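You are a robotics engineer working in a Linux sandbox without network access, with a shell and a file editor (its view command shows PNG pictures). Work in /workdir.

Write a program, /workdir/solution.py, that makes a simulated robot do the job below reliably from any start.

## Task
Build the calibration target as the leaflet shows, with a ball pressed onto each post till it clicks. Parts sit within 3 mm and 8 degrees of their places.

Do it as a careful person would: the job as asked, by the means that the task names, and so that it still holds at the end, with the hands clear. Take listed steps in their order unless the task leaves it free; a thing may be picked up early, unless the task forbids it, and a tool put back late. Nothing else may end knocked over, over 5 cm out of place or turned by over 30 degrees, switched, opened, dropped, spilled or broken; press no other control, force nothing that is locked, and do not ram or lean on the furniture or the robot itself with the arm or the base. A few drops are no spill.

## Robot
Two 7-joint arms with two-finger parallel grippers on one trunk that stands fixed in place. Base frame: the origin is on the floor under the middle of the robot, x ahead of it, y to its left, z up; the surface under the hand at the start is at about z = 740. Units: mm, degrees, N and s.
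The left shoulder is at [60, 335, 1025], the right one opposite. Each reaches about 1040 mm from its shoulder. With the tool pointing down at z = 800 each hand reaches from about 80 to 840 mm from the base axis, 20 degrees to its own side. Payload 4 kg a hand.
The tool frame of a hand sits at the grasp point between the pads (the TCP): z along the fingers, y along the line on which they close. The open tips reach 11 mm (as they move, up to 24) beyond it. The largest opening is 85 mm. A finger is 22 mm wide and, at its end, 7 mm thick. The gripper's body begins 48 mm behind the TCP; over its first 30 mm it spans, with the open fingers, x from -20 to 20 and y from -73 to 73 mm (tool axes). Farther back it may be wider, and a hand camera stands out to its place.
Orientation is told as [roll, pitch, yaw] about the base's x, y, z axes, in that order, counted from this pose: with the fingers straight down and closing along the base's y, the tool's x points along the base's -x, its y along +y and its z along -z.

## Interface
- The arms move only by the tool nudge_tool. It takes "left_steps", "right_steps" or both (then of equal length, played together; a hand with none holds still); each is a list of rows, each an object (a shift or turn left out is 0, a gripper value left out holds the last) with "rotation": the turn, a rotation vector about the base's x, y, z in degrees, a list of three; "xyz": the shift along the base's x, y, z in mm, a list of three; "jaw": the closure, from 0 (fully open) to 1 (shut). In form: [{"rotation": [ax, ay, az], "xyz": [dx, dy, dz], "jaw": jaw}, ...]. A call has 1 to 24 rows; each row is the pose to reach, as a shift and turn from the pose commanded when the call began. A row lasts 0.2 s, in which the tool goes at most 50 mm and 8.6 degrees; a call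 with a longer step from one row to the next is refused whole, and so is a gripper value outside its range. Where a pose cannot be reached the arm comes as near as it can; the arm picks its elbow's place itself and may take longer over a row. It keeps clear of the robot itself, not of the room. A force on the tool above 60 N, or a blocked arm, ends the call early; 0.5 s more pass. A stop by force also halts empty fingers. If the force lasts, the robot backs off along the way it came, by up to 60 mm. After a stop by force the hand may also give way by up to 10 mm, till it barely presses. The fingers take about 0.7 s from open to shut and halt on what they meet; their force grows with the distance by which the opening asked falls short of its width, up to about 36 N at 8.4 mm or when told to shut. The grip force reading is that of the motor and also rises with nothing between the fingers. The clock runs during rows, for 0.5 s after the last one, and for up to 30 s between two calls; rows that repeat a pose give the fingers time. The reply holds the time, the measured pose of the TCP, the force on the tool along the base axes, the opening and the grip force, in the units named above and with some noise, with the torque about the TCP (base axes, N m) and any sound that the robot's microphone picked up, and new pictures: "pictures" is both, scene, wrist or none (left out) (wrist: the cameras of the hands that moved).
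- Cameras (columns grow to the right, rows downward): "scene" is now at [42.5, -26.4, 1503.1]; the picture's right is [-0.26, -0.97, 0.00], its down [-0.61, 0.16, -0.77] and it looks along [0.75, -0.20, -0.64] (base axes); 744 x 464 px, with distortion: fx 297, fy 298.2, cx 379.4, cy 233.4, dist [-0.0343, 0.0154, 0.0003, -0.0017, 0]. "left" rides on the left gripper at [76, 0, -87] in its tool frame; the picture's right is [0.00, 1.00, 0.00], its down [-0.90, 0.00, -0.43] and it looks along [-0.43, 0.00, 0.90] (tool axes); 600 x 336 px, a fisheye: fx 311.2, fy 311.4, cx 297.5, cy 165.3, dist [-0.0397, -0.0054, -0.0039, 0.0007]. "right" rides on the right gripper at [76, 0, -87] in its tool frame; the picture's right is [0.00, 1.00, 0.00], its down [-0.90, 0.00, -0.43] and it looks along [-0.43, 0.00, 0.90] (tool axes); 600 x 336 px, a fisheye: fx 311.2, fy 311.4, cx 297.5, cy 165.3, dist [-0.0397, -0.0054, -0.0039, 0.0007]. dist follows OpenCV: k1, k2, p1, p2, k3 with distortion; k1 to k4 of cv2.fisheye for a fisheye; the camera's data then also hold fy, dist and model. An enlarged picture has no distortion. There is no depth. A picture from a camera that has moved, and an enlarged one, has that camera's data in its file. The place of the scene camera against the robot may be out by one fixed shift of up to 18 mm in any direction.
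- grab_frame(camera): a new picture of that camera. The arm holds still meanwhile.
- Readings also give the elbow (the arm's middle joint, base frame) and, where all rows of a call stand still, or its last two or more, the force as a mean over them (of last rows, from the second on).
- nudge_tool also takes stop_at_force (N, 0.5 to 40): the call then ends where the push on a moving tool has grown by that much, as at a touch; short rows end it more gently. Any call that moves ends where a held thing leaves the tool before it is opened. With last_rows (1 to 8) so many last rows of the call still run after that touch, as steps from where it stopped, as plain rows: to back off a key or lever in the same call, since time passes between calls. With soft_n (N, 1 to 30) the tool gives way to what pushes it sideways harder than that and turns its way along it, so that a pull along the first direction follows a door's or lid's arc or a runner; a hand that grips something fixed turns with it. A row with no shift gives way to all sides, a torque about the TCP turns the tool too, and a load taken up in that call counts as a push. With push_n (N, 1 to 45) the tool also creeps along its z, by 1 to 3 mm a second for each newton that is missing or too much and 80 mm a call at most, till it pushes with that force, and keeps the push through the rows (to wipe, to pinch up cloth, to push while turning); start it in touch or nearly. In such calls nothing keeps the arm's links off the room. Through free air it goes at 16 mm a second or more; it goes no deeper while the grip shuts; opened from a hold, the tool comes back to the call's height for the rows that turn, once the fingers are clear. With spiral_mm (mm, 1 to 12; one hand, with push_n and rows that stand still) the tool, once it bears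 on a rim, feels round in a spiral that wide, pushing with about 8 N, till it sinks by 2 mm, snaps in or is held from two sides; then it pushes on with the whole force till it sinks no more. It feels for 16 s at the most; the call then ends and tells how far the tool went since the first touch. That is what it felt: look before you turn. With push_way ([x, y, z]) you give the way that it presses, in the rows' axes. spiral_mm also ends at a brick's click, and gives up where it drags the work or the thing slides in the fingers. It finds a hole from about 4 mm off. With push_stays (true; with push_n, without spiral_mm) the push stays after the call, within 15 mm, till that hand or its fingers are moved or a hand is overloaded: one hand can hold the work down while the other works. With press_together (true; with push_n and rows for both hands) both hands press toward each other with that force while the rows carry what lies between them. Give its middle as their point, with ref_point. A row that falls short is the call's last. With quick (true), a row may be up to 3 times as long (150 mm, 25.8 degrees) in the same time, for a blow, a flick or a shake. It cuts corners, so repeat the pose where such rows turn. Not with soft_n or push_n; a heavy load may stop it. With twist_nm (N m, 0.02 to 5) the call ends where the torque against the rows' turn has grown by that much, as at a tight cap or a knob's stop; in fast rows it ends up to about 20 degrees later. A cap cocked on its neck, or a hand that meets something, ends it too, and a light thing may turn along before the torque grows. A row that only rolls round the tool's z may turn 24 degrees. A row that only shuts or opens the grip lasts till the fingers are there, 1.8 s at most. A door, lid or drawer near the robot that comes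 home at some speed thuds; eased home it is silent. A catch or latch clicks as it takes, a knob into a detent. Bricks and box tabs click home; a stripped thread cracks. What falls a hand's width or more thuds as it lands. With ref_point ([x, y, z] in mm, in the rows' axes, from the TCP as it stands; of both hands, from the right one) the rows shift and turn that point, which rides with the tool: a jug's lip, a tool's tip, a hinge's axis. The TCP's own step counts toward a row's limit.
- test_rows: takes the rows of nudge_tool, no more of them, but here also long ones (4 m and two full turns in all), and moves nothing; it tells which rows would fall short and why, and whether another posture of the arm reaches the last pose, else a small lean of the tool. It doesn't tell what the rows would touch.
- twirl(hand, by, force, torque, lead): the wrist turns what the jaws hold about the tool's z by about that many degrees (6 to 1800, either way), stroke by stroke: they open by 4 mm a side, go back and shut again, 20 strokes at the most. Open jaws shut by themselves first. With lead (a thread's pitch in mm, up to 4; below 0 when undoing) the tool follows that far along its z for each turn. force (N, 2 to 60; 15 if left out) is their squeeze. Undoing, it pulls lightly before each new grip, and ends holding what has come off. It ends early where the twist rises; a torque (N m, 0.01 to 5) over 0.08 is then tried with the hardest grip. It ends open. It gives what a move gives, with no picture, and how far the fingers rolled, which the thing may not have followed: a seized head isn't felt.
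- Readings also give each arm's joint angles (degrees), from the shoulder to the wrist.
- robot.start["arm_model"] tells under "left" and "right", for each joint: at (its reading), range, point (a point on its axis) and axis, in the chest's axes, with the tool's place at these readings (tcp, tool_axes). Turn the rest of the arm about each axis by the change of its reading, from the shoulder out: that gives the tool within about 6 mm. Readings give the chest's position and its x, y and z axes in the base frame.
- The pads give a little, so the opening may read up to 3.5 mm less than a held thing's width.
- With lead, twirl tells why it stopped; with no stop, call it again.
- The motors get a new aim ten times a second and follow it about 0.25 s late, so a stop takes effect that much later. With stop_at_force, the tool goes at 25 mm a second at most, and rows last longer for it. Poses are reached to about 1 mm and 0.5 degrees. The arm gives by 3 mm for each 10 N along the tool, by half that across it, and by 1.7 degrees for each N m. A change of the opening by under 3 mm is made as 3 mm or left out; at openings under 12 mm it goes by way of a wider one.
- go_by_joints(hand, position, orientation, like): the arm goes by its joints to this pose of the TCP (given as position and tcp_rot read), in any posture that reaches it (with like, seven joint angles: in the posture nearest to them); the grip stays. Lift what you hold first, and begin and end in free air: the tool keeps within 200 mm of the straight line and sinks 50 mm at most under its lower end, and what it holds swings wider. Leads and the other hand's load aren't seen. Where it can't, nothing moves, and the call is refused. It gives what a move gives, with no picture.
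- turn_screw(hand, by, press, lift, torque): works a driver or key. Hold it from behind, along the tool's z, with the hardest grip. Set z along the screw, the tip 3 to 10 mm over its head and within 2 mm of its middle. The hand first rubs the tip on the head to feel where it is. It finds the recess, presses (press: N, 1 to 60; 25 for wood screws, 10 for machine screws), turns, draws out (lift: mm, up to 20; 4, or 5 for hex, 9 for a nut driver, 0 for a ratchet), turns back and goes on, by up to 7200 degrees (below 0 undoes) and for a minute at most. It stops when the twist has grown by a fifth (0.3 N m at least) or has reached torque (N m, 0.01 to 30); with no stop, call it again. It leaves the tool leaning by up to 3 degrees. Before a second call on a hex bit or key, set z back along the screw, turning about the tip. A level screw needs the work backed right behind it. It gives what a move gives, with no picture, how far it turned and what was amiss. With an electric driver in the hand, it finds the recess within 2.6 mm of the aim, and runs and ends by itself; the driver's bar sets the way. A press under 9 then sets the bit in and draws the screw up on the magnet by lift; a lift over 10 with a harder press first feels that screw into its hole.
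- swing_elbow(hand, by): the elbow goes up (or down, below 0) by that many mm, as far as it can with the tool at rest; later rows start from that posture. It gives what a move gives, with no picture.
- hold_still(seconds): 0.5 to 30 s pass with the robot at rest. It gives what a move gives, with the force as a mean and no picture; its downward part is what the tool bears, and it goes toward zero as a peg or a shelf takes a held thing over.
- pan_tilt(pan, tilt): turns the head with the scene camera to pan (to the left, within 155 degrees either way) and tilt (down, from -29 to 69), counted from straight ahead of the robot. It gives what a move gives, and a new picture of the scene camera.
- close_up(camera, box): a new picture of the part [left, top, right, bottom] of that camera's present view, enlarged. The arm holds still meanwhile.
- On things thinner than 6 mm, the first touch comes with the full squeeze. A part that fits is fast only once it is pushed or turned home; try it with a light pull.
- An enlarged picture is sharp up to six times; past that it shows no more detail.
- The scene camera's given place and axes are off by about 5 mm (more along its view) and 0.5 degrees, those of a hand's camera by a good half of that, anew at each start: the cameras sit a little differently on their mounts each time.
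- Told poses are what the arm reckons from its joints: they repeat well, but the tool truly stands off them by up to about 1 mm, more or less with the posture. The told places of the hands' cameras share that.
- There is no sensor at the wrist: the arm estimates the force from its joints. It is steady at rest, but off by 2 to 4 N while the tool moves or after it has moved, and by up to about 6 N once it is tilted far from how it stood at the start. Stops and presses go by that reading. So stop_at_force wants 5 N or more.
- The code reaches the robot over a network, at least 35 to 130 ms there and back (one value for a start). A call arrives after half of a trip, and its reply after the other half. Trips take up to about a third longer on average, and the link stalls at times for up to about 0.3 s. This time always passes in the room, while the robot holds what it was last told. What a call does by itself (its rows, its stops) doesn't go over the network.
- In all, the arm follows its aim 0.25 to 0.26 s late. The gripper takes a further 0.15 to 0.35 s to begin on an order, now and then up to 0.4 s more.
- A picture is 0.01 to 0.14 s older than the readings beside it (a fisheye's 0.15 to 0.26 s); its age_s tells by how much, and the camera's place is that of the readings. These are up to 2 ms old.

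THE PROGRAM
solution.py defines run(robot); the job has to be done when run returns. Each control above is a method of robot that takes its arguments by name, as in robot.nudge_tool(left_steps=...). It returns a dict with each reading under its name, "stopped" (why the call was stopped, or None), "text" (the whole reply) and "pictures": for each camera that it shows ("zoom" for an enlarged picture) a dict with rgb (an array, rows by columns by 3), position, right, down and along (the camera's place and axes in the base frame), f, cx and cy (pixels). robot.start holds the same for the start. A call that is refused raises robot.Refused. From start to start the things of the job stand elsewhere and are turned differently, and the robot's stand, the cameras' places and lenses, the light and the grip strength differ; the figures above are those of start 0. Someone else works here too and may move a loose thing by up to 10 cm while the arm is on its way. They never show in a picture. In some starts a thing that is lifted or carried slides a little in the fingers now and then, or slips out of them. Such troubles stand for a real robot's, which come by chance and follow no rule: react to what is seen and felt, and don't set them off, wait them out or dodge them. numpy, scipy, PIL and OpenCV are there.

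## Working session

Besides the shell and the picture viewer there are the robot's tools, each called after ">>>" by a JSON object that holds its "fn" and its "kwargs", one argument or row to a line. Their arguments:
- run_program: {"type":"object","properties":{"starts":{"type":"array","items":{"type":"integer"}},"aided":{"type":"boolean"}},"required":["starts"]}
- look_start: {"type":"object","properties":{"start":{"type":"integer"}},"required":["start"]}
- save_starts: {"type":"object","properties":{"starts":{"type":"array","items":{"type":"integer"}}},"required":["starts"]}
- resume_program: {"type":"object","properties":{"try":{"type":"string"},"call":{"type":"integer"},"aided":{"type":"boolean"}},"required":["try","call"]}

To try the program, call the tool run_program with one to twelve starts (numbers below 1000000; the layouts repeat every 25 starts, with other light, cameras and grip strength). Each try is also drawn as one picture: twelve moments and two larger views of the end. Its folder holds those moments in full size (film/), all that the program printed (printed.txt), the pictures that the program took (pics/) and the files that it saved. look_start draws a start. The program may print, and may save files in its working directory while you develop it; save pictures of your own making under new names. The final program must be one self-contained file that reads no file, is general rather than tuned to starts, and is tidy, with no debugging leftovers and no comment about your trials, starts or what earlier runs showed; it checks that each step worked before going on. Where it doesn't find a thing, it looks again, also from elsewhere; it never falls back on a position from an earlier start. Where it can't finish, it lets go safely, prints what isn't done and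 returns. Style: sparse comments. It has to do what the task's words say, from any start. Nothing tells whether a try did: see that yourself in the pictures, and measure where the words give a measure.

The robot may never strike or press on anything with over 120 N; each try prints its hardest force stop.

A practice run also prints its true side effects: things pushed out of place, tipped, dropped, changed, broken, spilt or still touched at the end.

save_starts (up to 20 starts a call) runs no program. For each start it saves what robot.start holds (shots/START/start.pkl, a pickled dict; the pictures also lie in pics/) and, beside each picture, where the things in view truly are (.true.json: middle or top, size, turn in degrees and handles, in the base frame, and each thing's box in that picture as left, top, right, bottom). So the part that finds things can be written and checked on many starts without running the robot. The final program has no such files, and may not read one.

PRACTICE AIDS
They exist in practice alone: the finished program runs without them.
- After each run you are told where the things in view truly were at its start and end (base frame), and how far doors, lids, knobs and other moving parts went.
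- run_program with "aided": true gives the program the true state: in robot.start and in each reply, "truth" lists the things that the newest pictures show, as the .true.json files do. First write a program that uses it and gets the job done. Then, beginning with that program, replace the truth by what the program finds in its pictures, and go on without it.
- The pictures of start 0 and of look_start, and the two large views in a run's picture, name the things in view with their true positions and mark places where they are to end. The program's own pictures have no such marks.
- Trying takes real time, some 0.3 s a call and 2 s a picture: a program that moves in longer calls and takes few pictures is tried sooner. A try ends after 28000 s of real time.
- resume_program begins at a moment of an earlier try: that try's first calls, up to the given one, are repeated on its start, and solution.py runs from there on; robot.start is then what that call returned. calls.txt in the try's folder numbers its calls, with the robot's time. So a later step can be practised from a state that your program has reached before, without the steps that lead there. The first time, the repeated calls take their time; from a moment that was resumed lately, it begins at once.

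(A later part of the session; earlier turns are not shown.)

View /workdir/runs/003_start1/pics/000_scene.png

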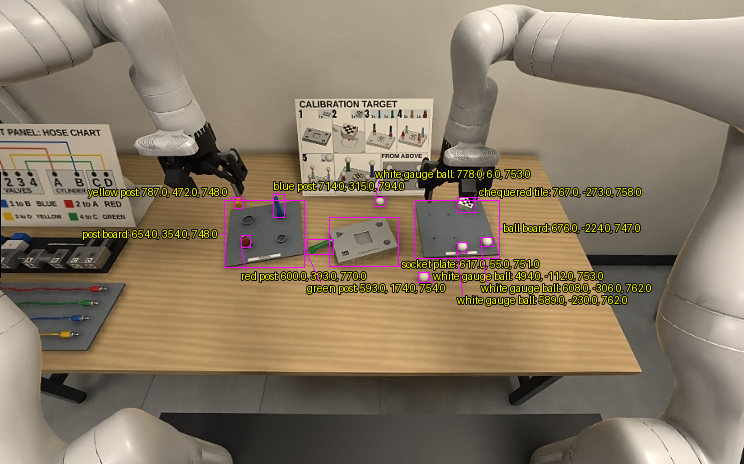

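```bash
cd /workdir; cat > summ.py <<'E'
import json,pickle
for s in range(25):
    th={}
    for c in ['scene','left','right']:
        for t in json.load(open(f'shots/{s}/pics/000_{c}.true.json'))['things']:
            th[(t['name'],tuple(t['centre']))]=t
    st=pickle.load(open(f'shots/{s}/start.pkl','rb'))
    print('---',s,st['left_position'],st['right_position'],st['head pan, tilt'], st['chest position'])
    for k in sorted(th):
        t=th[k]; print('  ',t['name'],t['centre'],t['size'],t['yaw'],t['tilt'],t['foot_top_z'],{a:b for a,b in t.items() if a not in('name','centre','size','yaw','tilt','foot_top_z','box')} or '')
E
python3 summ.py | sed 's/\.0//g'
cat > solution.py <<'E'
import pickle, numpy as np
from PIL import Image
def run(robot):
    def sv(r,n):
        for c,p in r['pictures'].items():
            Image.fromarray(p['rgb']).save(f'{n}_{c}.png')
            print(n,c,{a:(b if a!='rgb' else b.shape) for a,b in p.items()})
    r=robot.close_up(camera='scene',box=[290,92,440,200]); sv(r,'leaf'); print(r['text'])
    r=robot.close_up(camera='scene',box=[295,108,368,156]); sv(r,'leaf1')
    r=robot.close_up(camera='scene',box=[362,108,436,156]); sv(r,'leaf2')
    r=robot.close_up(camera='scene',box=[295,148,368,198]); sv(r,'leaf3')
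    r=robot.close_up(camera='scene',box=[362,148,436,198]); sv(r,'leaf4')
    r=robot.close_up(camera='scene',box=[300,205,410,275]); sv(r,'plate')
    r=robot.close_up(camera='scene',box=[210,185,330,275]); sv(r,'pb')
    r=robot.close_up(camera='scene',box=[400,185,520,285]); sv(r,'bb')
E
```

```text
--- 0 [517.4, 166.1, 993.3] [486.1, -243.6, 1075.4] [-15, 39.5] [-0.1, 0, 1024.7]
   ball board [629, -283, 747] [220, 220, 15] -93 0 [740, 755] 
   blue post [718, 215, 794] [20, 20, 90] -90 0 [749, 839] 
   chequered tile [679, -368, 758] [44, 44, 18] -35 0 [749, 767] 
   green post [818, 264, 777] [21, 24, 74] 60 0 [740, 814] 
   post board [668, 265, 748] [220, 220, 17] -90 0 [740, 757] 
   red post [623, 315, 770] [16, 16, 42] -90 0 [749, 791] 
   socket plate [624, 38, 751] [176, 120, 22] -103 0 [740, 762] 
   white gauge ball [506, -106, 753] [28, 28, 26] 27 0 [740, 766] 
   white gauge ball [541, -302, 762] [28, 28, 26] -118 0 [749, 775] 
   white gauge ball [605, -478, 753] [28, 28, 26] -14 0 [740, 766] 
   white gauge ball [622, -115, 753] [28, 28, 26] -110 0 [740, 766] 
   yellow post [779, -48, 769] [21, 18, 58] 176 0 [740, 798] 
--- 1 [506.9, 338.9, 1051.2] [524.1, -143.8, 1019.8] [-0.2, 50.8] [0, -0.1, 1025]
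   ball board [676, -224, 747] [220, 220, 15] -87 0 [740, 755] 
   blue post [714, 315, 794] [20, 20, 90] -78 0 [749, 839] 
   chequered tile [767, -273, 758] [44, 44, 18] 152 0 [749, 767] 
   green post [593, 174, 754] [21, 24, 74] -153 75 [730, 779] 
   post board [654, 354, 748] [220, 220, 17] -78 0 [740, 757] 
   red post [600, 393, 770] [16, 16, 42] -78 0 [749, 791] 
   socket plate [617, 55, 751] [176, 120, 22] -72 0 [740, 762] 
   white gauge ball [494, -112, 753] [28, 28, 26] 152 0 [740, 766] 
   white gauge ball [589, -230, 762] [28, 28, 26] 113 0 [749, 775] 
   white gauge ball [608, -306, 762] [28, 28, 26] -159 0 [749, 775] 
   white gauge ball [778, 6, 753] [28, 28, 26] 5 0 [740, 766] 
   yellow post [787, 472, 748] [21, 18, 58] 104 94 [737, 759] 
--- 2 [437.4, 141.7, 1086.9] [502.8, -207.2, 1053] [-4.8, 50.3] [-0.2, 0, 1024.6]
   ball board [622, -326, 747] [220, 220, 15] -91 0 [740, 755] 
   blue post [662, 176, 794] [20, 20, 90] -95 0 [749, 839] 
   chequered tile [499, -364, 755] [44, 44, 18] -166 14 [740, 770] 
   green post [633, 272, 786] [21, 24, 74] -69 0 [749, 823] 
   post board [617, 231, 748] [220, 220, 17] -95 0 [740, 757] 
   red post [577, 285, 770] [16, 16, 42] -95 0 [749, 791] 
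   socket plate [622, -58, 751] [176, 120, 22] -90 0 [740, 762] 
   white gauge ball [526, -132, 753] [28, 28, 26] -78 0 [740, 766] 
   white gauge ball [586, -163, 753] [28, 28, 26] -140 134 [730, 776] 
   white gauge ball [724, -240, 762] [28, 28, 26] -36 0 [749, 775] 
   white gauge ball [728, -341, 762] [28, 28, 26] 9 0 [749, 775] 
   yellow post [723, 4, 769] [21, 18, 58] 11 0 [740, 798] 
--- 3 [485.8, 244.3, 1050] [441.7, -127.6, 1058.5] [-9.7, 51.9] [0.1, 0.1, 1024.7]
   ball board [668, -265, 747] [220, 220, 15] -90 0 [740, 755] 
   blue post [720, 208, 794] [20, 20, 90] -86 0 [749, 839] 
   chequered tile [763, -68, 749] [44, 44, 18] 124 0 [740, 758] 
   green post [788, 98, 777] [21, 24, 74] 112 0 [740, 814] 
   post board [666, 255, 748] [220, 220, 17] -86 0 [740, 757] 
   red post [618, 301, 770] [16, 16, 42] -86 0 [749, 791] 
   socket plate [638, 26, 751] [176, 120, 22] -87 0 [740, 762] 
   white gauge ball [500, 69, 753] [28, 28, 26] 5 0 [740, 766] 
   white gauge ball [532, -86, 753] [28, 28, 26] -54 0 [740, 766] 
   white gauge ball [576, -438, 753] [28, 28, 26] 17 0 [740, 766] 
   white gauge ball [689, -113, 753] [28, 28, 26] 92 0 [740, 766] 
   yellow post [767, 288, 778] [21, 18, 58] -91 0 [749, 807] 
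--- 4 [482.3, 250, 1005.4] [414.3, -198.8, 1084.8] [2.8, 52.6] [0.1, -0, 1024.8]
   ball board [601, -291, 747] [220, 220, 15] -95 0 [740, 755] 
   blue post [675, 229, 794] [20, 20, 90] -88 0 [749, 839] 
   chequered tile [540, -401, 757] [44, 44, 18] -91 22 [740, 774] 
   green post [616, 220, 786] [21, 24, 74] 5 0 [749, 823] 
   post board [623, 277, 748] [220, 220, 17] -88 0 [740, 757] 
   red post [576, 326, 770] [16, 16, 42] -88 0 [749, 791] 
   socket plate [553, 28, 751] [176, 120, 22] -97 0 [740, 762] 
   white gauge ball [563, -118, 753] [28, 28, 26] -164 0 [740, 766] 
   white gauge ball [671, -147, 753] [28, 28, 26] 175 0 [740, 766] 
   white gauge ball [684, -395, 762] [28, 28, 26] 83 0 [749, 775] 
   white gauge ball [723, -114, 753] [28, 28, 26] -111 0 [740, 766] 
   yellow post [376, 324, 769] [21, 18, 58] -128 0 [740, 798] 
--- 5 [494.4, 225.2, 1009.9] [532.7, -104.9, 989.7] [4.7, 49.4] [0.1, 0.1, 1024.9]
   ball board [673, -181, 747] [220, 220, 15] -92 0 [740, 755] 
   blue post [718, 315, 794] [20, 20, 90] -90 0 [749, 839] 
   calibration leaflet [917, 68, 873] [420, 193, 265] -94 0 [740, 1005] 
   chequered tile [758, -262, 758] [44, 44, 18] -112 0 [749, 767] 
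   green post [496, 397, 777] [21, 24, 74] 95 0 [740, 814] 
   post board [668, 365, 748] [220, 220, 17] -90 0 [740, 757] 
   red post [623, 415, 770] [16, 16, 42] -90 0 [749, 791] 
   socket plate [625, 132, 751] [176, 120, 22] -100 0 [740, 762] 
   white gauge ball [538, -199, 753] [28, 28, 26] 128 0 [740, 766] 
   white gauge ball [691, -275, 762] [28, 28, 26] 81 0 [749, 775] 
   white gauge ball [719, -101, 762] [28, 28, 26] -27 0 [749, 775] 
   white gauge ball [724, 3, 753] [28, 28, 26] 10 0 [740, 766] 
   yellow post [764, 316, 778] [21, 18, 58] -42 0 [749, 807] 
--- 6 [478.5, 258.8, 993.6] [447.3, -106.4, 1089.9] [-1.7, 51.1] [-0.1, -0.1, 1025]
   ball board [635, -221, 747] [220, 220, 15] -82 0 [740, 755] 
   blue post [723, 253, 794] [20, 20, 90] -78 0 [749, 839] 
   chequered tile [665, -345, 754] [44, 44, 18] -168 15 [740, 768] 
   green post [722, 379, 786] [21, 24, 74] -44 0 [749, 823] 
   post board [664, 292, 748] [220, 220, 17] -78 0 [740, 757] 
   red post [610, 331, 770] [16, 16, 42] -78 0 [749, 791] 
   socket plate [640, 52, 751] [176, 120, 22] -85 0 [740, 762] 
   white gauge ball [479, -297, 753] [28, 28, 26] 81 106 [731, 776] 
   white gauge ball [583, -198, 762] [28, 28, 26] 105 0 [749, 775] 
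   white gauge ball [622, -138, 762] [28, 28, 26] -100 0 [749, 775] 
   white gauge ball [775, -46, 753] [28, 28, 26] -103 0 [740, 766] 
   yellow post [681, 446, 769] [21, 18, 58] 81 0 [740, 798] 
--- 7 [517.6, 166, 1035] [484.8, -245.8, 1028.8] [-2.6, 51.4] [-0.1, 0.1, 1024.9]
   ball board [635, -378, 747] [220, 220, 15] -95 0 [740, 755] 
   blue post [684, 121, 794] [20, 20, 90] -84 0 [749, 839] 
   chequered tile [478, -224, 749] [44, 44, 18] -138 0 [740, 758] 
   green post [460, 268, 777] [21, 24, 74] -149 0 [740, 814] 
   post board [629, 165, 748] [220, 220, 17] -84 0 [740, 757] 
   red post [579, 210, 770] [16, 16, 42] -84 0 [749, 791] 
   socket plate [611, -93, 751] [176, 120, 22] -72 0 [740, 762] 
   white gauge ball [642, -271, 762] [28, 28, 26] 105 0 [749, 775] 
   white gauge ball [708, -404, 762] [28, 28, 26] 122 0 [749, 775] 
   white gauge ball [788, -210, 753] [28, 28, 26] -77 0 [740, 766] 
   white gauge ball [790, -374, 753] [28, 28, 26] 84 0 [740, 766] 
   yellow post [651, 259, 778] [21, 18, 58] 80 0 [749, 807] 
--- 8 [524.9, 139.9, 1013.2] [483.7, -248.4, 1063.9] [-5.4, 49.7] [-0.1, -0, 1024.8]
   ball board [634, -357, 747] [220, 220, 15] -94 0 [740, 755] 
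   blue post [717, 106, 794] [20, 20, 90] -86 0 [749, 839] 
   chequered tile [610, -518, 749] [44, 44, 18] -106 0 [740, 758] 
   green post [756, 110, 786] [21, 24, 74] -55 0 [749, 823] 
   post board [663, 152, 748] [220, 220, 17] -86 0 [740, 757] 
   red post [615, 199, 770] [16, 16, 42] -86 0 [749, 791] 
   socket plate [626, -95, 751] [176, 120, 22] -102 0 [740, 762] 
   white gauge ball [543, -303, 762] [28, 28, 26] -47 0 [749, 775] 
   white gauge ball [716, -467, 762] [28, 28, 26] 171 0 [749, 775] 
   white gauge ball [757, -53, 753] [28, 28, 26] 123 0 [740, 766] 
   white gauge ball [775, -186, 753] [28, 28, 26] -109 0 [740, 766] 
   yellow post [694, 330, 769] [21, 18, 58] -80 0 [740, 798] 
--- 9 [445.3, 312.5, 1087] [446.8, -108.6, 1078.1] [9.7, 50.6] [0.2, -0, 1024.7]
   ball board [653, -152, 747] [220, 220, 15] -91 0 [740, 755] 
   blue post [718, 315, 794] [20, 20, 90] -90 0 [749, 839] 
   chequered tile [686, -220, 758] [44, 44, 18] -106 0 [749, 767] 
   green post [796, 305, 750] [21, 24, 74] 79 90 [740, 761] 
   post board [668, 365, 748] [220, 220, 17] -90 0 [740, 757] 
   red post [623, 415, 770] [16, 16, 42] -90 0 [749, 791] 
   socket plate [654, 110, 751] [176, 120, 22] -109 0 [740, 762] 
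   white gauge ball [493, -204, 753] [28, 28, 26] 177 0 [740, 766] 
   white gauge ball [517, 31, 753] [28, 28, 26] 130 0 [740, 766] 
   white gauge ball [688, -96, 762] [28, 28, 26] 37 0 [749, 775] 
   white gauge ball [828, -185, 753] [28, 28, 26] 16 0 [740, 766] 
   yellow post [494, 426, 769] [21, 18, 58] 63 0 [740, 798] 
--- 10 [456.6, 294.3, 1022.2] [532.3, -108.7, 1020.8] [3.9, 48.9] [-0.1, 0, 1024.9]
   ball board [680, -203, 747] [220, 220, 15] -89 0 [740, 755] 
   blue post [693, 311, 794] [20, 20, 90] -97 0 [749, 839] 
   chequered tile [583, -223, 758] [44, 44, 18] 176 0 [749, 767] 
   green post [718, 355, 786] [21, 24, 74] 25 0 [749, 823] 
   post board [649, 367, 748] [220, 220, 17] -97 0 [740, 757] 
   red post [611, 422, 770] [16, 16, 42] -97 0 [749, 791] 
   socket plate [662, 131, 751] [176, 120, 22] -95 0 [740, 762] 
   white gauge ball [644, -36, 753] [28, 28, 26] 58 106 [735, 772] 
   white gauge ball [653, -8, 753] [28, 28, 26] 63 0 [740, 766] 
   white gauge ball [740, -26, 753] [28, 28, 26] 48 0 [740, 766] 
   white gauge ball [760, -309, 762] [28, 28, 26] 84 0 [749, 775] 
   yellow post [775, 205, 769] [21, 18, 58] -156 0 [740, 798] 
--- 11 [502, 208.4, 988.9] [316.1, -566.6, 1058.8] [1.5, 50.1] [-0.1, -0.1, 1024.8]
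   blue post [701, 269, 794] [20, 20, 90] -90 0 [749, 839] 
   chequered tile [627, -335, 756] [44, 44, 18] 162 17 [740, 772] 
   green post [775, 169, 777] [21, 24, 74] 65 0 [740, 814] 
   post board [651, 319, 748] [220, 220, 17] -90 0 [740, 757] 
   red post [606, 369, 770] [16, 16, 42] -90 0 [749, 791] 
   socket plate [675, 68, 751] [176, 120, 22] -84 0 [740, 762] 
   white gauge ball [622, -154, 762] [28, 28, 26] -104 0 [749, 775] 
   white gauge ball [719, -309, 762] [28, 28, 26] -95 0 [749, 775] 
   white gauge ball [763, -242, 762] [28, 28, 26] -112 0 [749, 775] 
   white gauge ball [785, -157, 762] [28, 28, 26] 171 0 [749, 775] 
   yellow post [517, 50, 769] [21, 18, 58] 29 0 [740, 798] 
--- 12 [495.7, 222.9, 988] [513, -179.1, 1031.2] [1, 48.5] [-0.1, -0.1, 1024.8]
   ball board [703, -250, 747] [220, 220, 15] -111 0 [740, 755] 
   blue post [773, 260, 794] [20, 20, 90] -86 0 [749, 839] 
   chequered tile [775, -350, 758] [44, 44, 18] -106 0 [749, 767] 
   green post [637, 446, 777] [21, 24, 74] 97 0 [740, 814] 
   post board [720, 307, 748] [220, 220, 17] -86 0 [740, 757] 
   red post [671, 354, 770] [16, 16, 42] -86 0 [749, 791] 
   socket plate [708, 69, 751] [176, 120, 22] -108 0 [740, 762] 
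   white gauge ball [568, -147, 753] [28, 28, 26] -5 134 [732, 775] 
   white gauge ball [584, -279, 762] [28, 28, 26] 129 0 [749, 775] 
   white gauge ball [638, -317, 762] [28, 28, 26] 66 0 [749, 775] 
   white gauge ball [724, -161, 762] [28, 28, 26] 133 0 [749, 775] 
   yellow post [812, 293, 778] [21, 18, 58] -76 0 [749, 807] 
--- 13 [484.2, 409.8, 1077.7] [458.6, -35, 993.3] [13.8, 50.8] [-0.1, 0.2, 1024.8]
   ball board [646, -151, 747] [220, 220, 15] -92 0 [740, 755] 
   blue post [666, 363, 794] [20, 20, 90] -76 0 [749, 839] 
   chequered tile [608, -220, 758] [44, 44, 18] 26 0 [749, 767] 
   green post [652, 570, 745] [21, 24, 74] 17 90 [729, 761] 
   post board [606, 400, 748] [220, 220, 17] -76 0 [740, 757] 
   red post [550, 437, 770] [16, 16, 42] -76 0 [749, 791] 
   socket plate [623, 117, 751] [176, 120, 22] -102 0 [740, 762] 
   white gauge ball [468, 111, 753] [28, 28, 26] -77 0 [740, 766] 
   white gauge ball [542, -163, 762] [28, 28, 26] 116 0 [749, 775] 
   white gauge ball [742, -296, 753] [28, 28, 26] -5 0 [740, 766] 
   white gauge ball [800, -171, 753] [28, 28, 26] 168 133 [731, 775] 
   yellow post [469, 313, 748] [21, 18, 58] 102 94 [737, 759] 
--- 14 [499.9, 212.4, 986.6] [520.4, -154.6, 997.1] [-0.5, 50.9] [0.3, -0.1, 1024.8]
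   ball board [675, -287, 747] [220, 220, 15] -93 0 [740, 755] 
   blue post [687, 177, 794] [20, 20, 90] -90 0 [749, 839] 
   chequered tile [697, -375, 758] [44, 44, 18] -97 0 [749, 767] 
   green post [792, 161, 777] [21, 24, 74] -22 0 [740, 814] 
   post board [637, 227, 748] [220, 220, 17] -90 0 [740, 757] 
   red post [592, 277, 770] [16, 16, 42] -90 0 [749, 791] 
   socket plate [611, -13, 751] [176, 120, 22] -99 0 [740, 762] 
   white gauge ball [460, -94, 753] [28, 28, 26] -9 0 [740, 766] 
   white gauge ball [645, -189, 762] [28, 28, 26] -87 0 [749, 775] 
   white gauge ball [767, -248, 762] [28, 28, 26] 143 0 [749, 775] 
   white gauge ball [769, 67, 753] [28, 28, 26] -153 0 [740, 766] 
   yellow post [709, 142, 778] [21, 18, 58] 172 0 [749, 807] 
--- 15 [513.1, 178.6, 1038.2] [469, -274.7, 1026.1] [-2.6, 46.6] [0, -0.2, 1024.8]
   ball board [580, -330, 747] [220, 220, 15] -91 0 [740, 755] 
   blue post [651, 172, 794] [20, 20, 90] -87 0 [749, 839] 
   chequered tile [666, -409, 758] [44, 44, 18] 39 0 [749, 767] 
   green post [439, 294, 750] [21, 24, 74] -161 90 [740, 761] 
   post board [598, 219, 748] [220, 220, 17] -87 0 [740, 757] 
   red post [550, 266, 770] [16, 16, 42] -87 0 [749, 791] 
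   socket plate [573, -34, 751] [176, 120, 22] -74 0 [740, 762] 
   white gauge ball [486, -309, 762] [28, 28, 26] -96 0 [749, 775] 
   white gauge ball [524, -375, 762] [28, 28, 26] 144 0 [749, 775] 
   white gauge ball [596, -167, 753] [28, 28, 26] 177 0 [740, 766] 
   white gauge ball [732, -289, 753] [28, 28, 26] -10 0 [740, 766] 
   yellow post [714, 8, 769] [21, 18, 58] -10 0 [740, 798] 
--- 16 [429.8, 162.7, 1062.1] [477, -259.9, 1010.6] [5.7, 53] [-0, -0.2, 1025]
   ball board [594, -244, 747] [220, 220, 15] -97 0 [740, 755] 
   blue post [675, 272, 794] [20, 20, 90] -88 0 [749, 839] 
   chequered tile [710, -301, 755] [44, 44, 18] -161 14 [740, 771] 
   green post [722, 180, 777] [21, 24, 74] -44 0 [740, 814] 
   post board [624, 321, 748] [220, 220, 17] -88 0 [740, 757] 
   red post [577, 369, 770] [16, 16, 42] -88 0 [749, 791] 
   socket plate [561, 37, 751] [176, 120, 22] -94 0 [740, 762] 
   white gauge ball [506, -337, 762] [28, 28, 26] -150 0 [749, 775] 
   white gauge ball [609, -320, 762] [28, 28, 26] 120 0 [749, 775] 
   white gauge ball [628, -90, 753] [28, 28, 26] 171 0 [740, 766] 
   white gauge ball [738, -27, 753] [28, 28, 26] 97 0 [740, 766] 
   yellow post [545, 210, 778] [21, 18, 58] -165 0 [749, 807] 
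--- 17 [467, 278.2, 1090.6] [528.4, -126.1, 1030.9] [0.1, 49.3] [-0.1, 0, 1024.7]
   ball board [636, -128, 747] [220, 220, 15] -81 0 [740, 755] 
   blue post [704, 321, 794] [20, 20, 90] -90 0 [749, 839] 
   chequered tile [870, -179, 749] [44, 44, 18] 148 0 [740, 758] 
   green post [763, 32, 777] [21, 24, 74] -133 0 [740, 814] 
   post board [654, 371, 748] [220, 220, 17] -90 0 [740, 757] 
   red post [609, 421, 770] [16, 16, 42] -90 0 [749, 791] 
   socket plate [638, 100, 751] [176, 120, 22] -90 0 [740, 762] 
   white gauge ball [533, 174, 753] [28, 28, 26] -78 0 [740, 766] 
   white gauge ball [658, 224, 753] [28, 28, 26] 44 0 [740, 766] 
   white gauge ball [663, -318, 753] [28, 28, 26] 83 0 [740, 766] 
   white gauge ball [792, -104, 753] [28, 28, 26] -164 0 [740, 766] 
   yellow post [733, 184, 769] [21, 18, 58] -47 0 [740, 798] 
--- 18 [483.8, 247.8, 1060.7] [450.1, -94.3, 1032.6] [2.9, 50.3] [-0, 0.1, 1024.7]
   ball board [668, -230, 747] [220, 220, 15] -73 0 [740, 755] 
   blue post [718, 265, 794] [20, 20, 90] -90 0 [749, 839] 
   chequered tile [702, -334, 758] [44, 44, 18] 122 0 [749, 767] 
   green post [513, 79, 777] [21, 24, 74] -16 0 [740, 814] 
   post board [668, 315, 748] [220, 220, 17] -90 0 [740, 757] 
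   red post [623, 365, 770] [16, 16, 42] -90 0 [749, 791] 
   socket plate [674, 76, 751] [176, 120, 22] -88 0 [740, 762] 
   white gauge ball [567, -217, 762] [28, 28, 26] -92 0 [749, 775] 
   white gauge ball [673, -125, 762] [28, 28, 26] -83 0 [749, 775] 
   white gauge ball [750, -278, 762] [28, 28, 26] 30 0 [749, 775] 
   white gauge ball [780, -3, 753] [28, 28, 26] 64 0 [740, 766] 
   yellow post [499, 293, 769] [21, 18, 58] -157 0 [740, 798] 
--- 19 [504.7, 202, 1040.8] [521.2, -153.4, 1009.1] [2.6, 47.6] [0.1, -0.1, 1024.9]
   ball board [653, -291, 747] [220, 220, 15] -77 0 [740, 755] 
   blue post [712, 232, 794] [20, 20, 90] -84 0 [749, 839] 
   chequered tile [617, -394, 758] [44, 44, 18] -8 0 [749, 767] 
   green post [671, 373, 786] [21, 24, 74] -40 0 [749, 823] 
   post board [657, 276, 748] [220, 220, 17] -84 0 [740, 757] 
   red post [607, 321, 770] [16, 16, 42] -84 0 [749, 791] 
   socket plate [650, 12, 751] [176, 120, 22] -93 0 [740, 762] 
   white gauge ball [506, 50, 753] [28, 28, 26] 43 0 [740, 766] 
   white gauge ball [542, -9, 753] [28, 28, 26] -6 0 [740, 766] 
   white gauge ball [704, -352, 762] [28, 28, 26] 29 0 [749, 775] 
   white gauge ball [760, -352, 762] [28, 28, 26] 80 0 [749, 775] 
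   yellow post [938, 293, 769] [21, 18, 58] 125 0 [740, 798] 
--- 20 [426.7, 171, 1067] [422.2, -182, 1085.5] [-6.5, 52.4] [0.1, -0.1, 1024.6]
   ball board [587, -291, 747] [220, 220, 15] -86 0 [740, 755] 
   blue post [678, 192, 794] [20, 20, 90] -89 0 [749, 839] 
   chequered tile [539, -358, 758] [44, 44, 18] -139 0 [749, 767] 
   green post [479, 63, 777] [21, 24, 74] -5 0 [740, 814] 
   post board [627, 242, 748] [220, 220, 17] -89 0 [740, 757] 
   red post [582, 292, 770] [16, 16, 42] -89 0 [749, 791] 
   socket plate [588, -50, 751] [176, 120, 22] -90 0 [740, 762] 
   white gauge ball [462, 1, 753] [28, 28, 26] 149 0 [740, 766] 
   white gauge ball [583, -505, 753] [28, 28, 26] 99 0 [740, 766] 
   white gauge ball [699, 10, 753] [28, 28, 26] 111 0 [740, 766] 
   white gauge ball [725, -125, 753] [28, 28, 26] 71 0 [740, 766] 
   yellow post [678, 241, 778] [21, 18, 58] 29 0 [749, 807] 
--- 21 [529.1, 124.6, 1028.2] [481.6, -252.1, 1028.9] [-8.2, 51.5] [0.1, -0, 1024.8]
   ball board [580, -380, 747] [220, 220, 15] -96 0 [740, 755] 
   blue post [668, 115, 794] [20, 20, 90] -90 0 [749, 839] 
   chequered tile [741, -412, 749] [44, 44, 18] 62 0 [740, 758] 
   green post [689, 324, 777] [21, 24, 74] 18 0 [740, 814] 
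   post board [618, 165, 748] [220, 220, 17] -90 0 [740, 757] 
   red post [573, 215, 770] [16, 16, 42] -90 0 [749, 791] 
   socket plate [614, -72, 751] [176, 120, 22] -71 0 [740, 762] 
   white gauge ball [444, -180, 753] [28, 28, 26] 128 0 [740, 766] 
   white gauge ball [453, -320, 753] [28, 28, 26] 129 105 [733, 773] 
   white gauge ball [510, -437, 762] [28, 28, 26] 57 0 [749, 775] 
   white gauge ball [689, -327, 762] [28, 28, 26] 164 0 [749, 775] 
   yellow post [739, -1, 769] [21, 18, 58] 140 0 [740, 798] 
--- 22 [517.8, 355, 1056.7] [531.7, -112.8, 1028.1] [5.4, 49] [-0, 0, 1024.9]
   ball board [686, -199, 747] [220, 220, 15] -93 0 [740, 755] 
   blue post [722, 333, 794] [20, 20, 90] -92 0 [749, 839] 
   chequered tile [681, -316, 756] [44, 44, 18] 162 17 [740, 773] 
   green post [480, 410, 777] [21, 24, 74] 64 0 [740, 814] 
   post board [674, 385, 748] [220, 220, 17] -92 0 [740, 757] 
   red post [631, 437, 770] [16, 16, 42] -92 0 [749, 791] 
   socket plate [624, 131, 751] [176, 120, 22] -67 0 [740, 762] 
   white gauge ball [650, -15, 753] [28, 28, 26] 36 0 [740, 766] 
   white gauge ball [686, -27, 753] [28, 28, 26] -139 106 [733, 774] 
   white gauge ball [772, -223, 762] [28, 28, 26] 146 0 [749, 775] 
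   white gauge ball [778, 237, 753] [28, 28, 26] -164 0 [740, 766] 
   yellow post [766, 533, 748] [21, 18, 58] -8 94 [732, 764] 
--- 23 [508.9, 191.6, 1018.9] [427, -170.5, 1058.6] [3.6, 55.8] [0, 0.2, 1025]
   ball board [596, -288, 747] [220, 220, 15] -88 0 [740, 755] 
   blue post [654, 161, 794] [20, 20, 90] -84 0 [749, 839] 
   chequered tile [405, -173, 749] [44, 44, 18] -39 0 [740, 758] 
   green post [603, 309, 786] [21, 24, 74] -12 0 [749, 823] 
   post board [599, 205, 748] [220, 220, 17] -84 0 [740, 757] 
   red post [549, 250, 770] [16, 16, 42] -84 0 [749, 791] 
   socket plate [590, -42, 751] [176, 120, 22] -93 0 [740, 762] 
   white gauge ball [459, -33, 753] [28, 28, 26] -46 0 [740, 766] 
   white gauge ball [581, -154, 753] [28, 28, 26] -156 106 [733, 774] 
   white gauge ball [672, -381, 762] [28, 28, 26] -1 0 [749, 775] 
   white gauge ball [706, -108, 753] [28, 28, 26] 69 0 [740, 766] 
   yellow post [504, 142, 778] [21, 18, 58] -126 0 [749, 807] 
--- 24 [479.7, 256, 1009.1] [534.3, -100.2, 1005.2] [4.2, 51.6] [-0.1, -0, 1024.8]
   ball board [680, -219, 747] [220, 220, 15] -90 0 [740, 755] 
   blue post [718, 265, 794] [20, 20, 90] -90 0 [749, 839] 
   chequered tile [555, -193, 754] [44, 44, 18] -15 14 [739, 770] 
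   green post [640, 184, 777] [21, 24, 74] -63 0 [740, 814] 
   post board [668, 315, 748] [220, 220, 17] -90 0 [740, 757] 
   red post [623, 365, 770] [16, 16, 42] -90 0 [749, 791] 
   socket plate [630, 22, 751] [176, 120, 22] -93 0 [740, 762] 
   white gauge ball [501, -50, 753] [28, 28, 26] 75 0 [740, 766] 
   white gauge ball [553, -405, 753] [28, 28, 26] 58 0 [740, 766] 
   white gauge ball [715, -109, 762] [28, 28, 26] -25 0 [749, 775] 
   white gauge ball [756, -12, 753] [28, 28, 26] 122 0 [740, 766] 
   yellow post [679, 452, 769] [21, 18, 58] -176 0 [740, 798] 
```

>>> {"fn": "run_program", "kwargs": {
  "starts": [1],
  "aided": true
}}

```text
start 1: the program ran to its end; ended at 2 s after 8 calls; force stops 0; side effects: none; picture: runs/004_start1/film.png
truly, at the start (base frame, mm): socket plate middle [617.0, 55.0, 751.0], turned -72.0 degrees; red post middle [600.0, 393.0, 770.0], turned -78.0 degrees; yellow post middle [787.0, 472.0, 748.0], turned 104.0 degrees; green post middle [593.0, 174.0, 754.0], turned -153.0 degrees; blue post middle [714.0, 315.0, 794.0], turned -78.0 degrees; chequered tile middle [767.0, -273.0, 758.0], turned 152.0 degrees; white gauge ball middle [494.0, -112.0, 753.0], turned 152.0 degrees; white gauge ball middle [778.0, 6.0, 753.0], turned 5.0 degrees; white gauge ball middle [608.0, -306.0, 762.0], turned -159.0 degrees; white gauge ball middle [589.0, -230.0, 762.0], turned 113.0 degrees; ball board middle [676.0, -224.0, 747.0], turned -87.0 degrees; post board middle [654.0, 354.0, 748.0], turned -78.0 degrees
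truly, at the end (base frame, mm): socket plate middle [617.0, 55.0, 751.0], turned -72.0 degrees; red post middle [600.0, 393.0, 770.0], turned -78.0 degrees; yellow post middle [787.0, 472.0, 748.0], turned 104.0 degrees; green post middle [593.0, 174.0, 754.0], turned -153.0 degrees; blue post middle [714.0, 315.0, 794.0], turned -78.0 degrees; chequered tile middle [767.0, -273.0, 758.0], turned 152.0 degrees; white gauge ball middle [494.0, -112.0, 753.0], turned 152.0 degrees; white gauge ball middle [778.0, 6.0, 753.0], turned 5.0 degrees; white gauge ball middle [608.0, -306.0, 762.0], turned -159.0 degrees; white gauge ball middle [589.0, -230.0, 762.0], turned 113.0 degrees; ball board middle [676.0, -224.0, 747.0], turned -87.0 degrees; post board middle [654.0, 354.0, 748.0], turned -78.0 degrees
leaf zoom {'position': array([ 3.3800e+01, -3.0000e-01,  1.4842e+03]), 'right': array([-0.0034, -1.    ,  0.    ]), 'down': array([-0.7747,  0.0026, -0.6323]), 'along': array([ 0.6323, -0.0022, -0.7747]), 'f': 1379.0, 'cx': 432.9, 'cy': 603.0, 'age_s': 0.037, 'rgb': (462, 744, 3)}
4.25 times; it has an f, cx and cy of its own
leaf1 zoom {'position': array([ 3.3800e+01, -3.0000e-01,  1.4842e+03]), 'right': array([-0.0035, -1.    ,  0.    ]), 'down': array([-0.7747,  0.0027, -0.6323]), 'along': array([ 0.6323, -0.0022, -0.7747]), 'f': 3097.4, 'cx': 830.6, 'cy': 1199.0, 'age_s': 0.023, 'rgb': (462, 744, 3)}
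leaf2 zoom {'position': array([ 3.3800e+01, -3.0000e-01,  1.4842e+03]), 'right': array([-0.0035, -1.    ,  0.    ]), 'down': array([-0.7747,  0.0027, -0.6323]), 'along': array([ 0.6323, -0.0022, -0.7747]), 'f': 3092.1, 'cx': 182.8, 'cy': 1197.8, 'age_s': 0.049, 'rgb': (462, 744, 3)}
leaf3 zoom {'position': array([ 3.3800e+01, -3.0000e-01,  1.4842e+03]), 'right': array([-0.0035, -1.    ,  0.    ]), 'down': array([-0.7747,  0.0027, -0.6323]), 'along': array([ 0.6323, -0.0022, -0.7747]), 'f': 2990.1, 'cx': 814.3, 'cy': 786.3, 'age_s': 0.054, 'rgb': (462, 744, 3)}
leaf4 zoom {'position': array([ 3.3800e+01, -3.0000e-01,  1.4842e+03]), 'right': array([-0.0035, -1.    ,  0.    ]), 'down': array([-0.7747,  0.0027, -0.6323]), 'along': array([ 0.6323, -0.0022, -0.7747]), 'f': 2985.1, 'cx': 190.1, 'cy': 785.8, 'age_s': 0.026, 'rgb': (462, 744, 3)}
plate zoom {'position': array([ 3.3800e+01, -3.0000e-01,  1.4842e+03]), 'right': array([-0.0035, -1.    ,  0.    ]), 'down': array([-0.7747,  0.0027, -0.6323]), 'along': array([ 0.6323, -0.0022, -0.7747]), 'f': 2144.4, 'cx': 533.4, 'cy': 187.3, 'age_s': 0.038, 'rgb': (462, 744, 3)}
pb zoom {'position': array([ 3.3800e+01, -3.0000e-01,  1.4842e+03]), 'right': array([-0.0035, -1.    ,  0.    ]), 'down': array([-0.7747,  0.0027, -0.6323]), 'along': array([ 0.6323, -0.0022, -0.7747]), 'f': 1660.9, 'cx': 934.5, 'cy': 248.4, 'age_s': 0.03, 'rgb': (462, 744, 3)}
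bb zoom {'position': array([ 3.3800e+01, -3.0000e-01,  1.4842e+03]), 'right': array([-0.0035, -1.    ,  0.    ]), 'down': array([-0.7747,  0.0027, -0.6323]), 'along': array([ 0.6323, -0.0022, -0.7747]), 'f': 1492.6, 'cx': -1.6, 'cy': 223.6, 'age_s': 0.042, 'rgb': (462, 744, 3)}
```

```bash
cd /workdir; ls -R runs/004_start1; cat runs/004_start1/calls.txt
```

```text
runs/004_start1:
bb_zoom.png
calls.txt
film
film.png
leaf1_zoom.png
leaf2_zoom.png
leaf3_zoom.png
leaf4_zoom.png
leaf_zoom.png
pb_zoom.png
pics
plate_zoom.png
printed.txt
solution.py

runs/004_start1/film:
00_0s.png
01_0s.png
02_0s.png
03_0s.png
04_0s.png
05_0s.png
06_2s.png
07_2s.png
08_2s.png
09_2s.png
10_2s.png
11_2s.png

runs/004_start1/pics:
000_left.json
000_left.png
000_right.json
000_right.png
000_scene.json
000_scene.png
001_zoom.json
001_zoom.png
002_zoom.json
002_zoom.png
003_zoom.json
003_zoom.png
004_zoom.json
004_zoom.png
005_zoom.json
005_zoom.png
006_zoom.json
006_zoom.png
007_zoom.json
007_zoom.png
008_zoom.json
008_zoom.png
1 0.1 s close_up
2 0.3 s close_up
3 0.5 s close_up
4 0.9 s close_up
5 1.1 s close_up
6 1.4 s close_up
7 1.7 s close_up
8 1.9 s close_up
```

View /workdir/runs/004_start1/leaf_zoom.png

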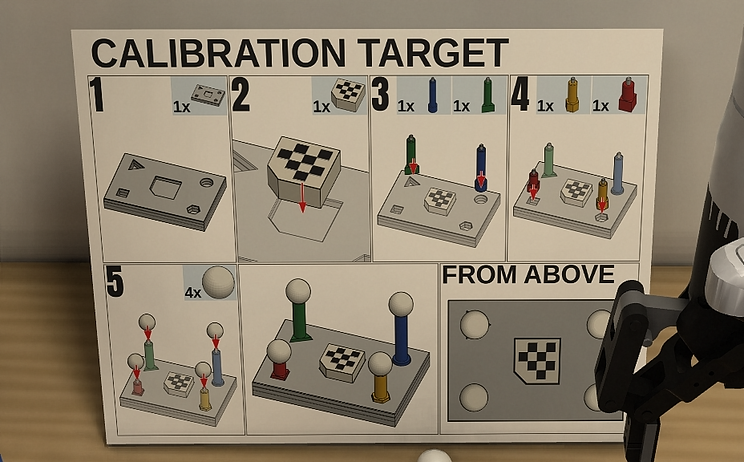

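View /workdir/runs/004_start1/plate_zoom.png

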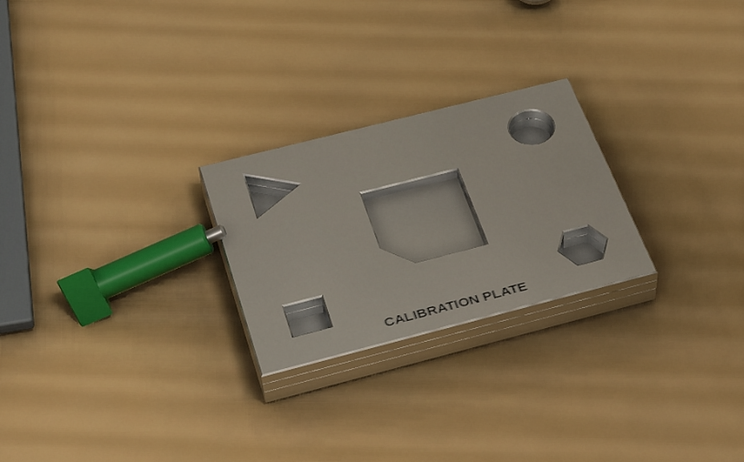

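```bash
cd /workdir; python3 -c "
from PIL import Image
ims=[Image.open(f'runs/004_start1/{n}_zoom.png') for n in ['leaf1','leaf2','leaf3','leaf4']]
W=Image.new('RGB',(1488,924))
for i,m in enumerate(ims): W.paste(m,((i%2)*744,(i//2)*462))
W.save('pics/leaf.png')
ims=[Image.open(f'runs/004_start1/{n}_zoom.png') for n in ['pb','bb']]
W=Image.new('RGB',(1488,462))
for i,m in enumerate(ims): W.paste(m,((i%2)*744,(i//2)*462))
W.save('pics/b.png')
"
```

```text
(no output)
```

View /workdir/pics/leaf.png

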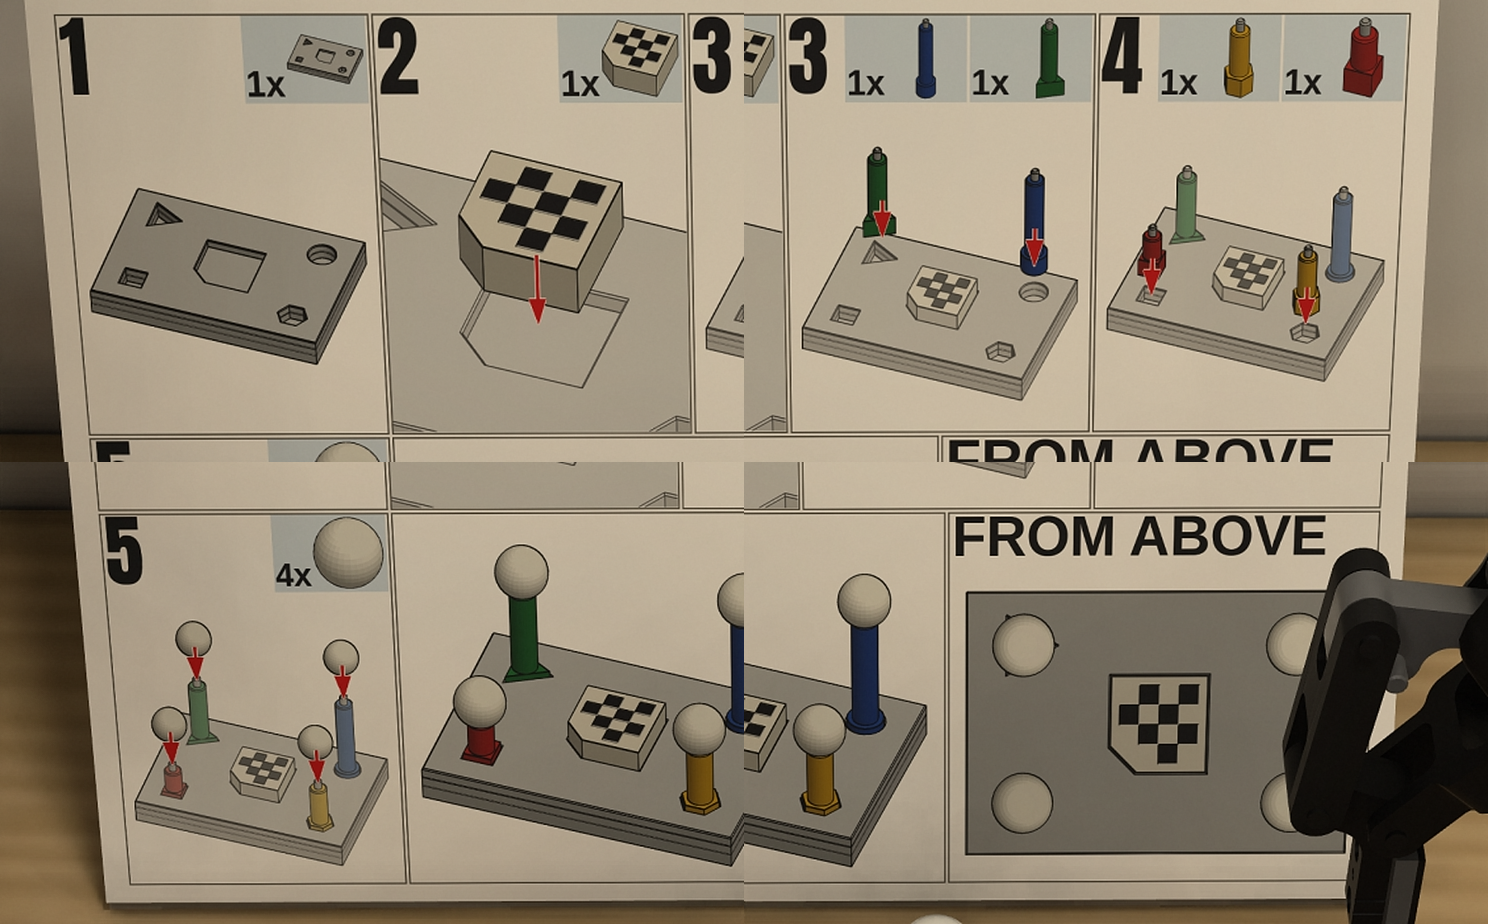

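View /workdir/pics/b.png

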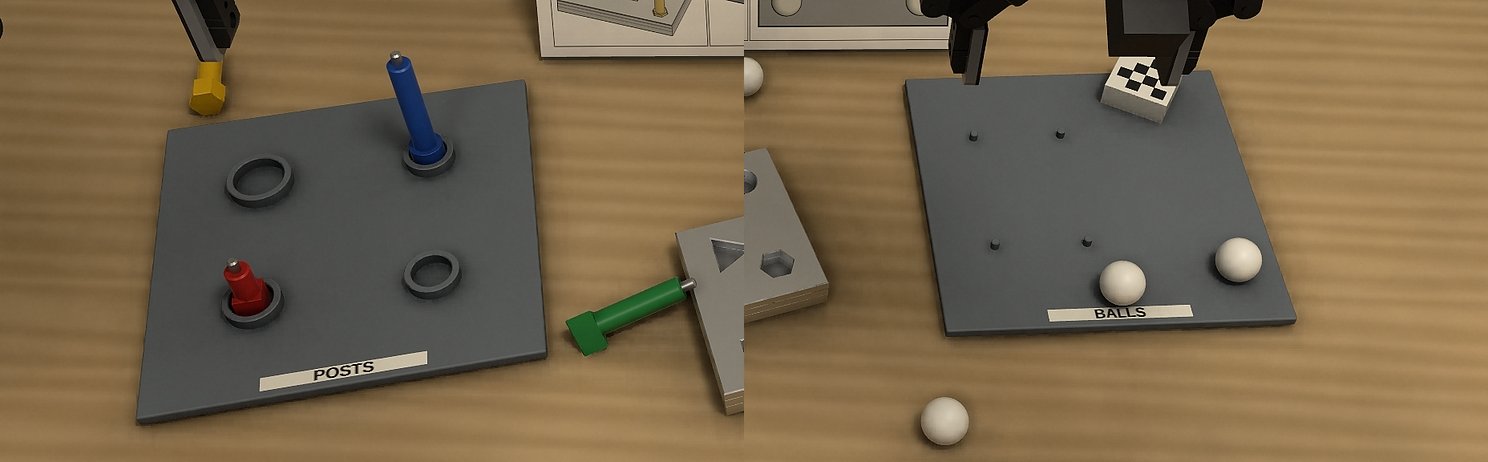

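```bash
cd /workdir; python3 -c "
from PIL import Image, ImageDraw
import pickle
for k in range(3):
    W=Image.new('RGB',(1800,1200))
    for i in range(9):
        s=k*9+i
        if s>24: break
        m=Image.fromarray(pickle.load(open(f'shots/{s}/start.pkl','rb'))['pictures']['scene']['rgb']).crop((150,70,600,370)).resize((600,400),Image.LANCZOS)
        ImageDraw.Draw(m).text((5,5),str(s),fill='red')
        W.paste(m,((i%3)*600,(i//3)*400))
    W.save(f'pics/all{k}.png')
"
```

```text
(no output)
```

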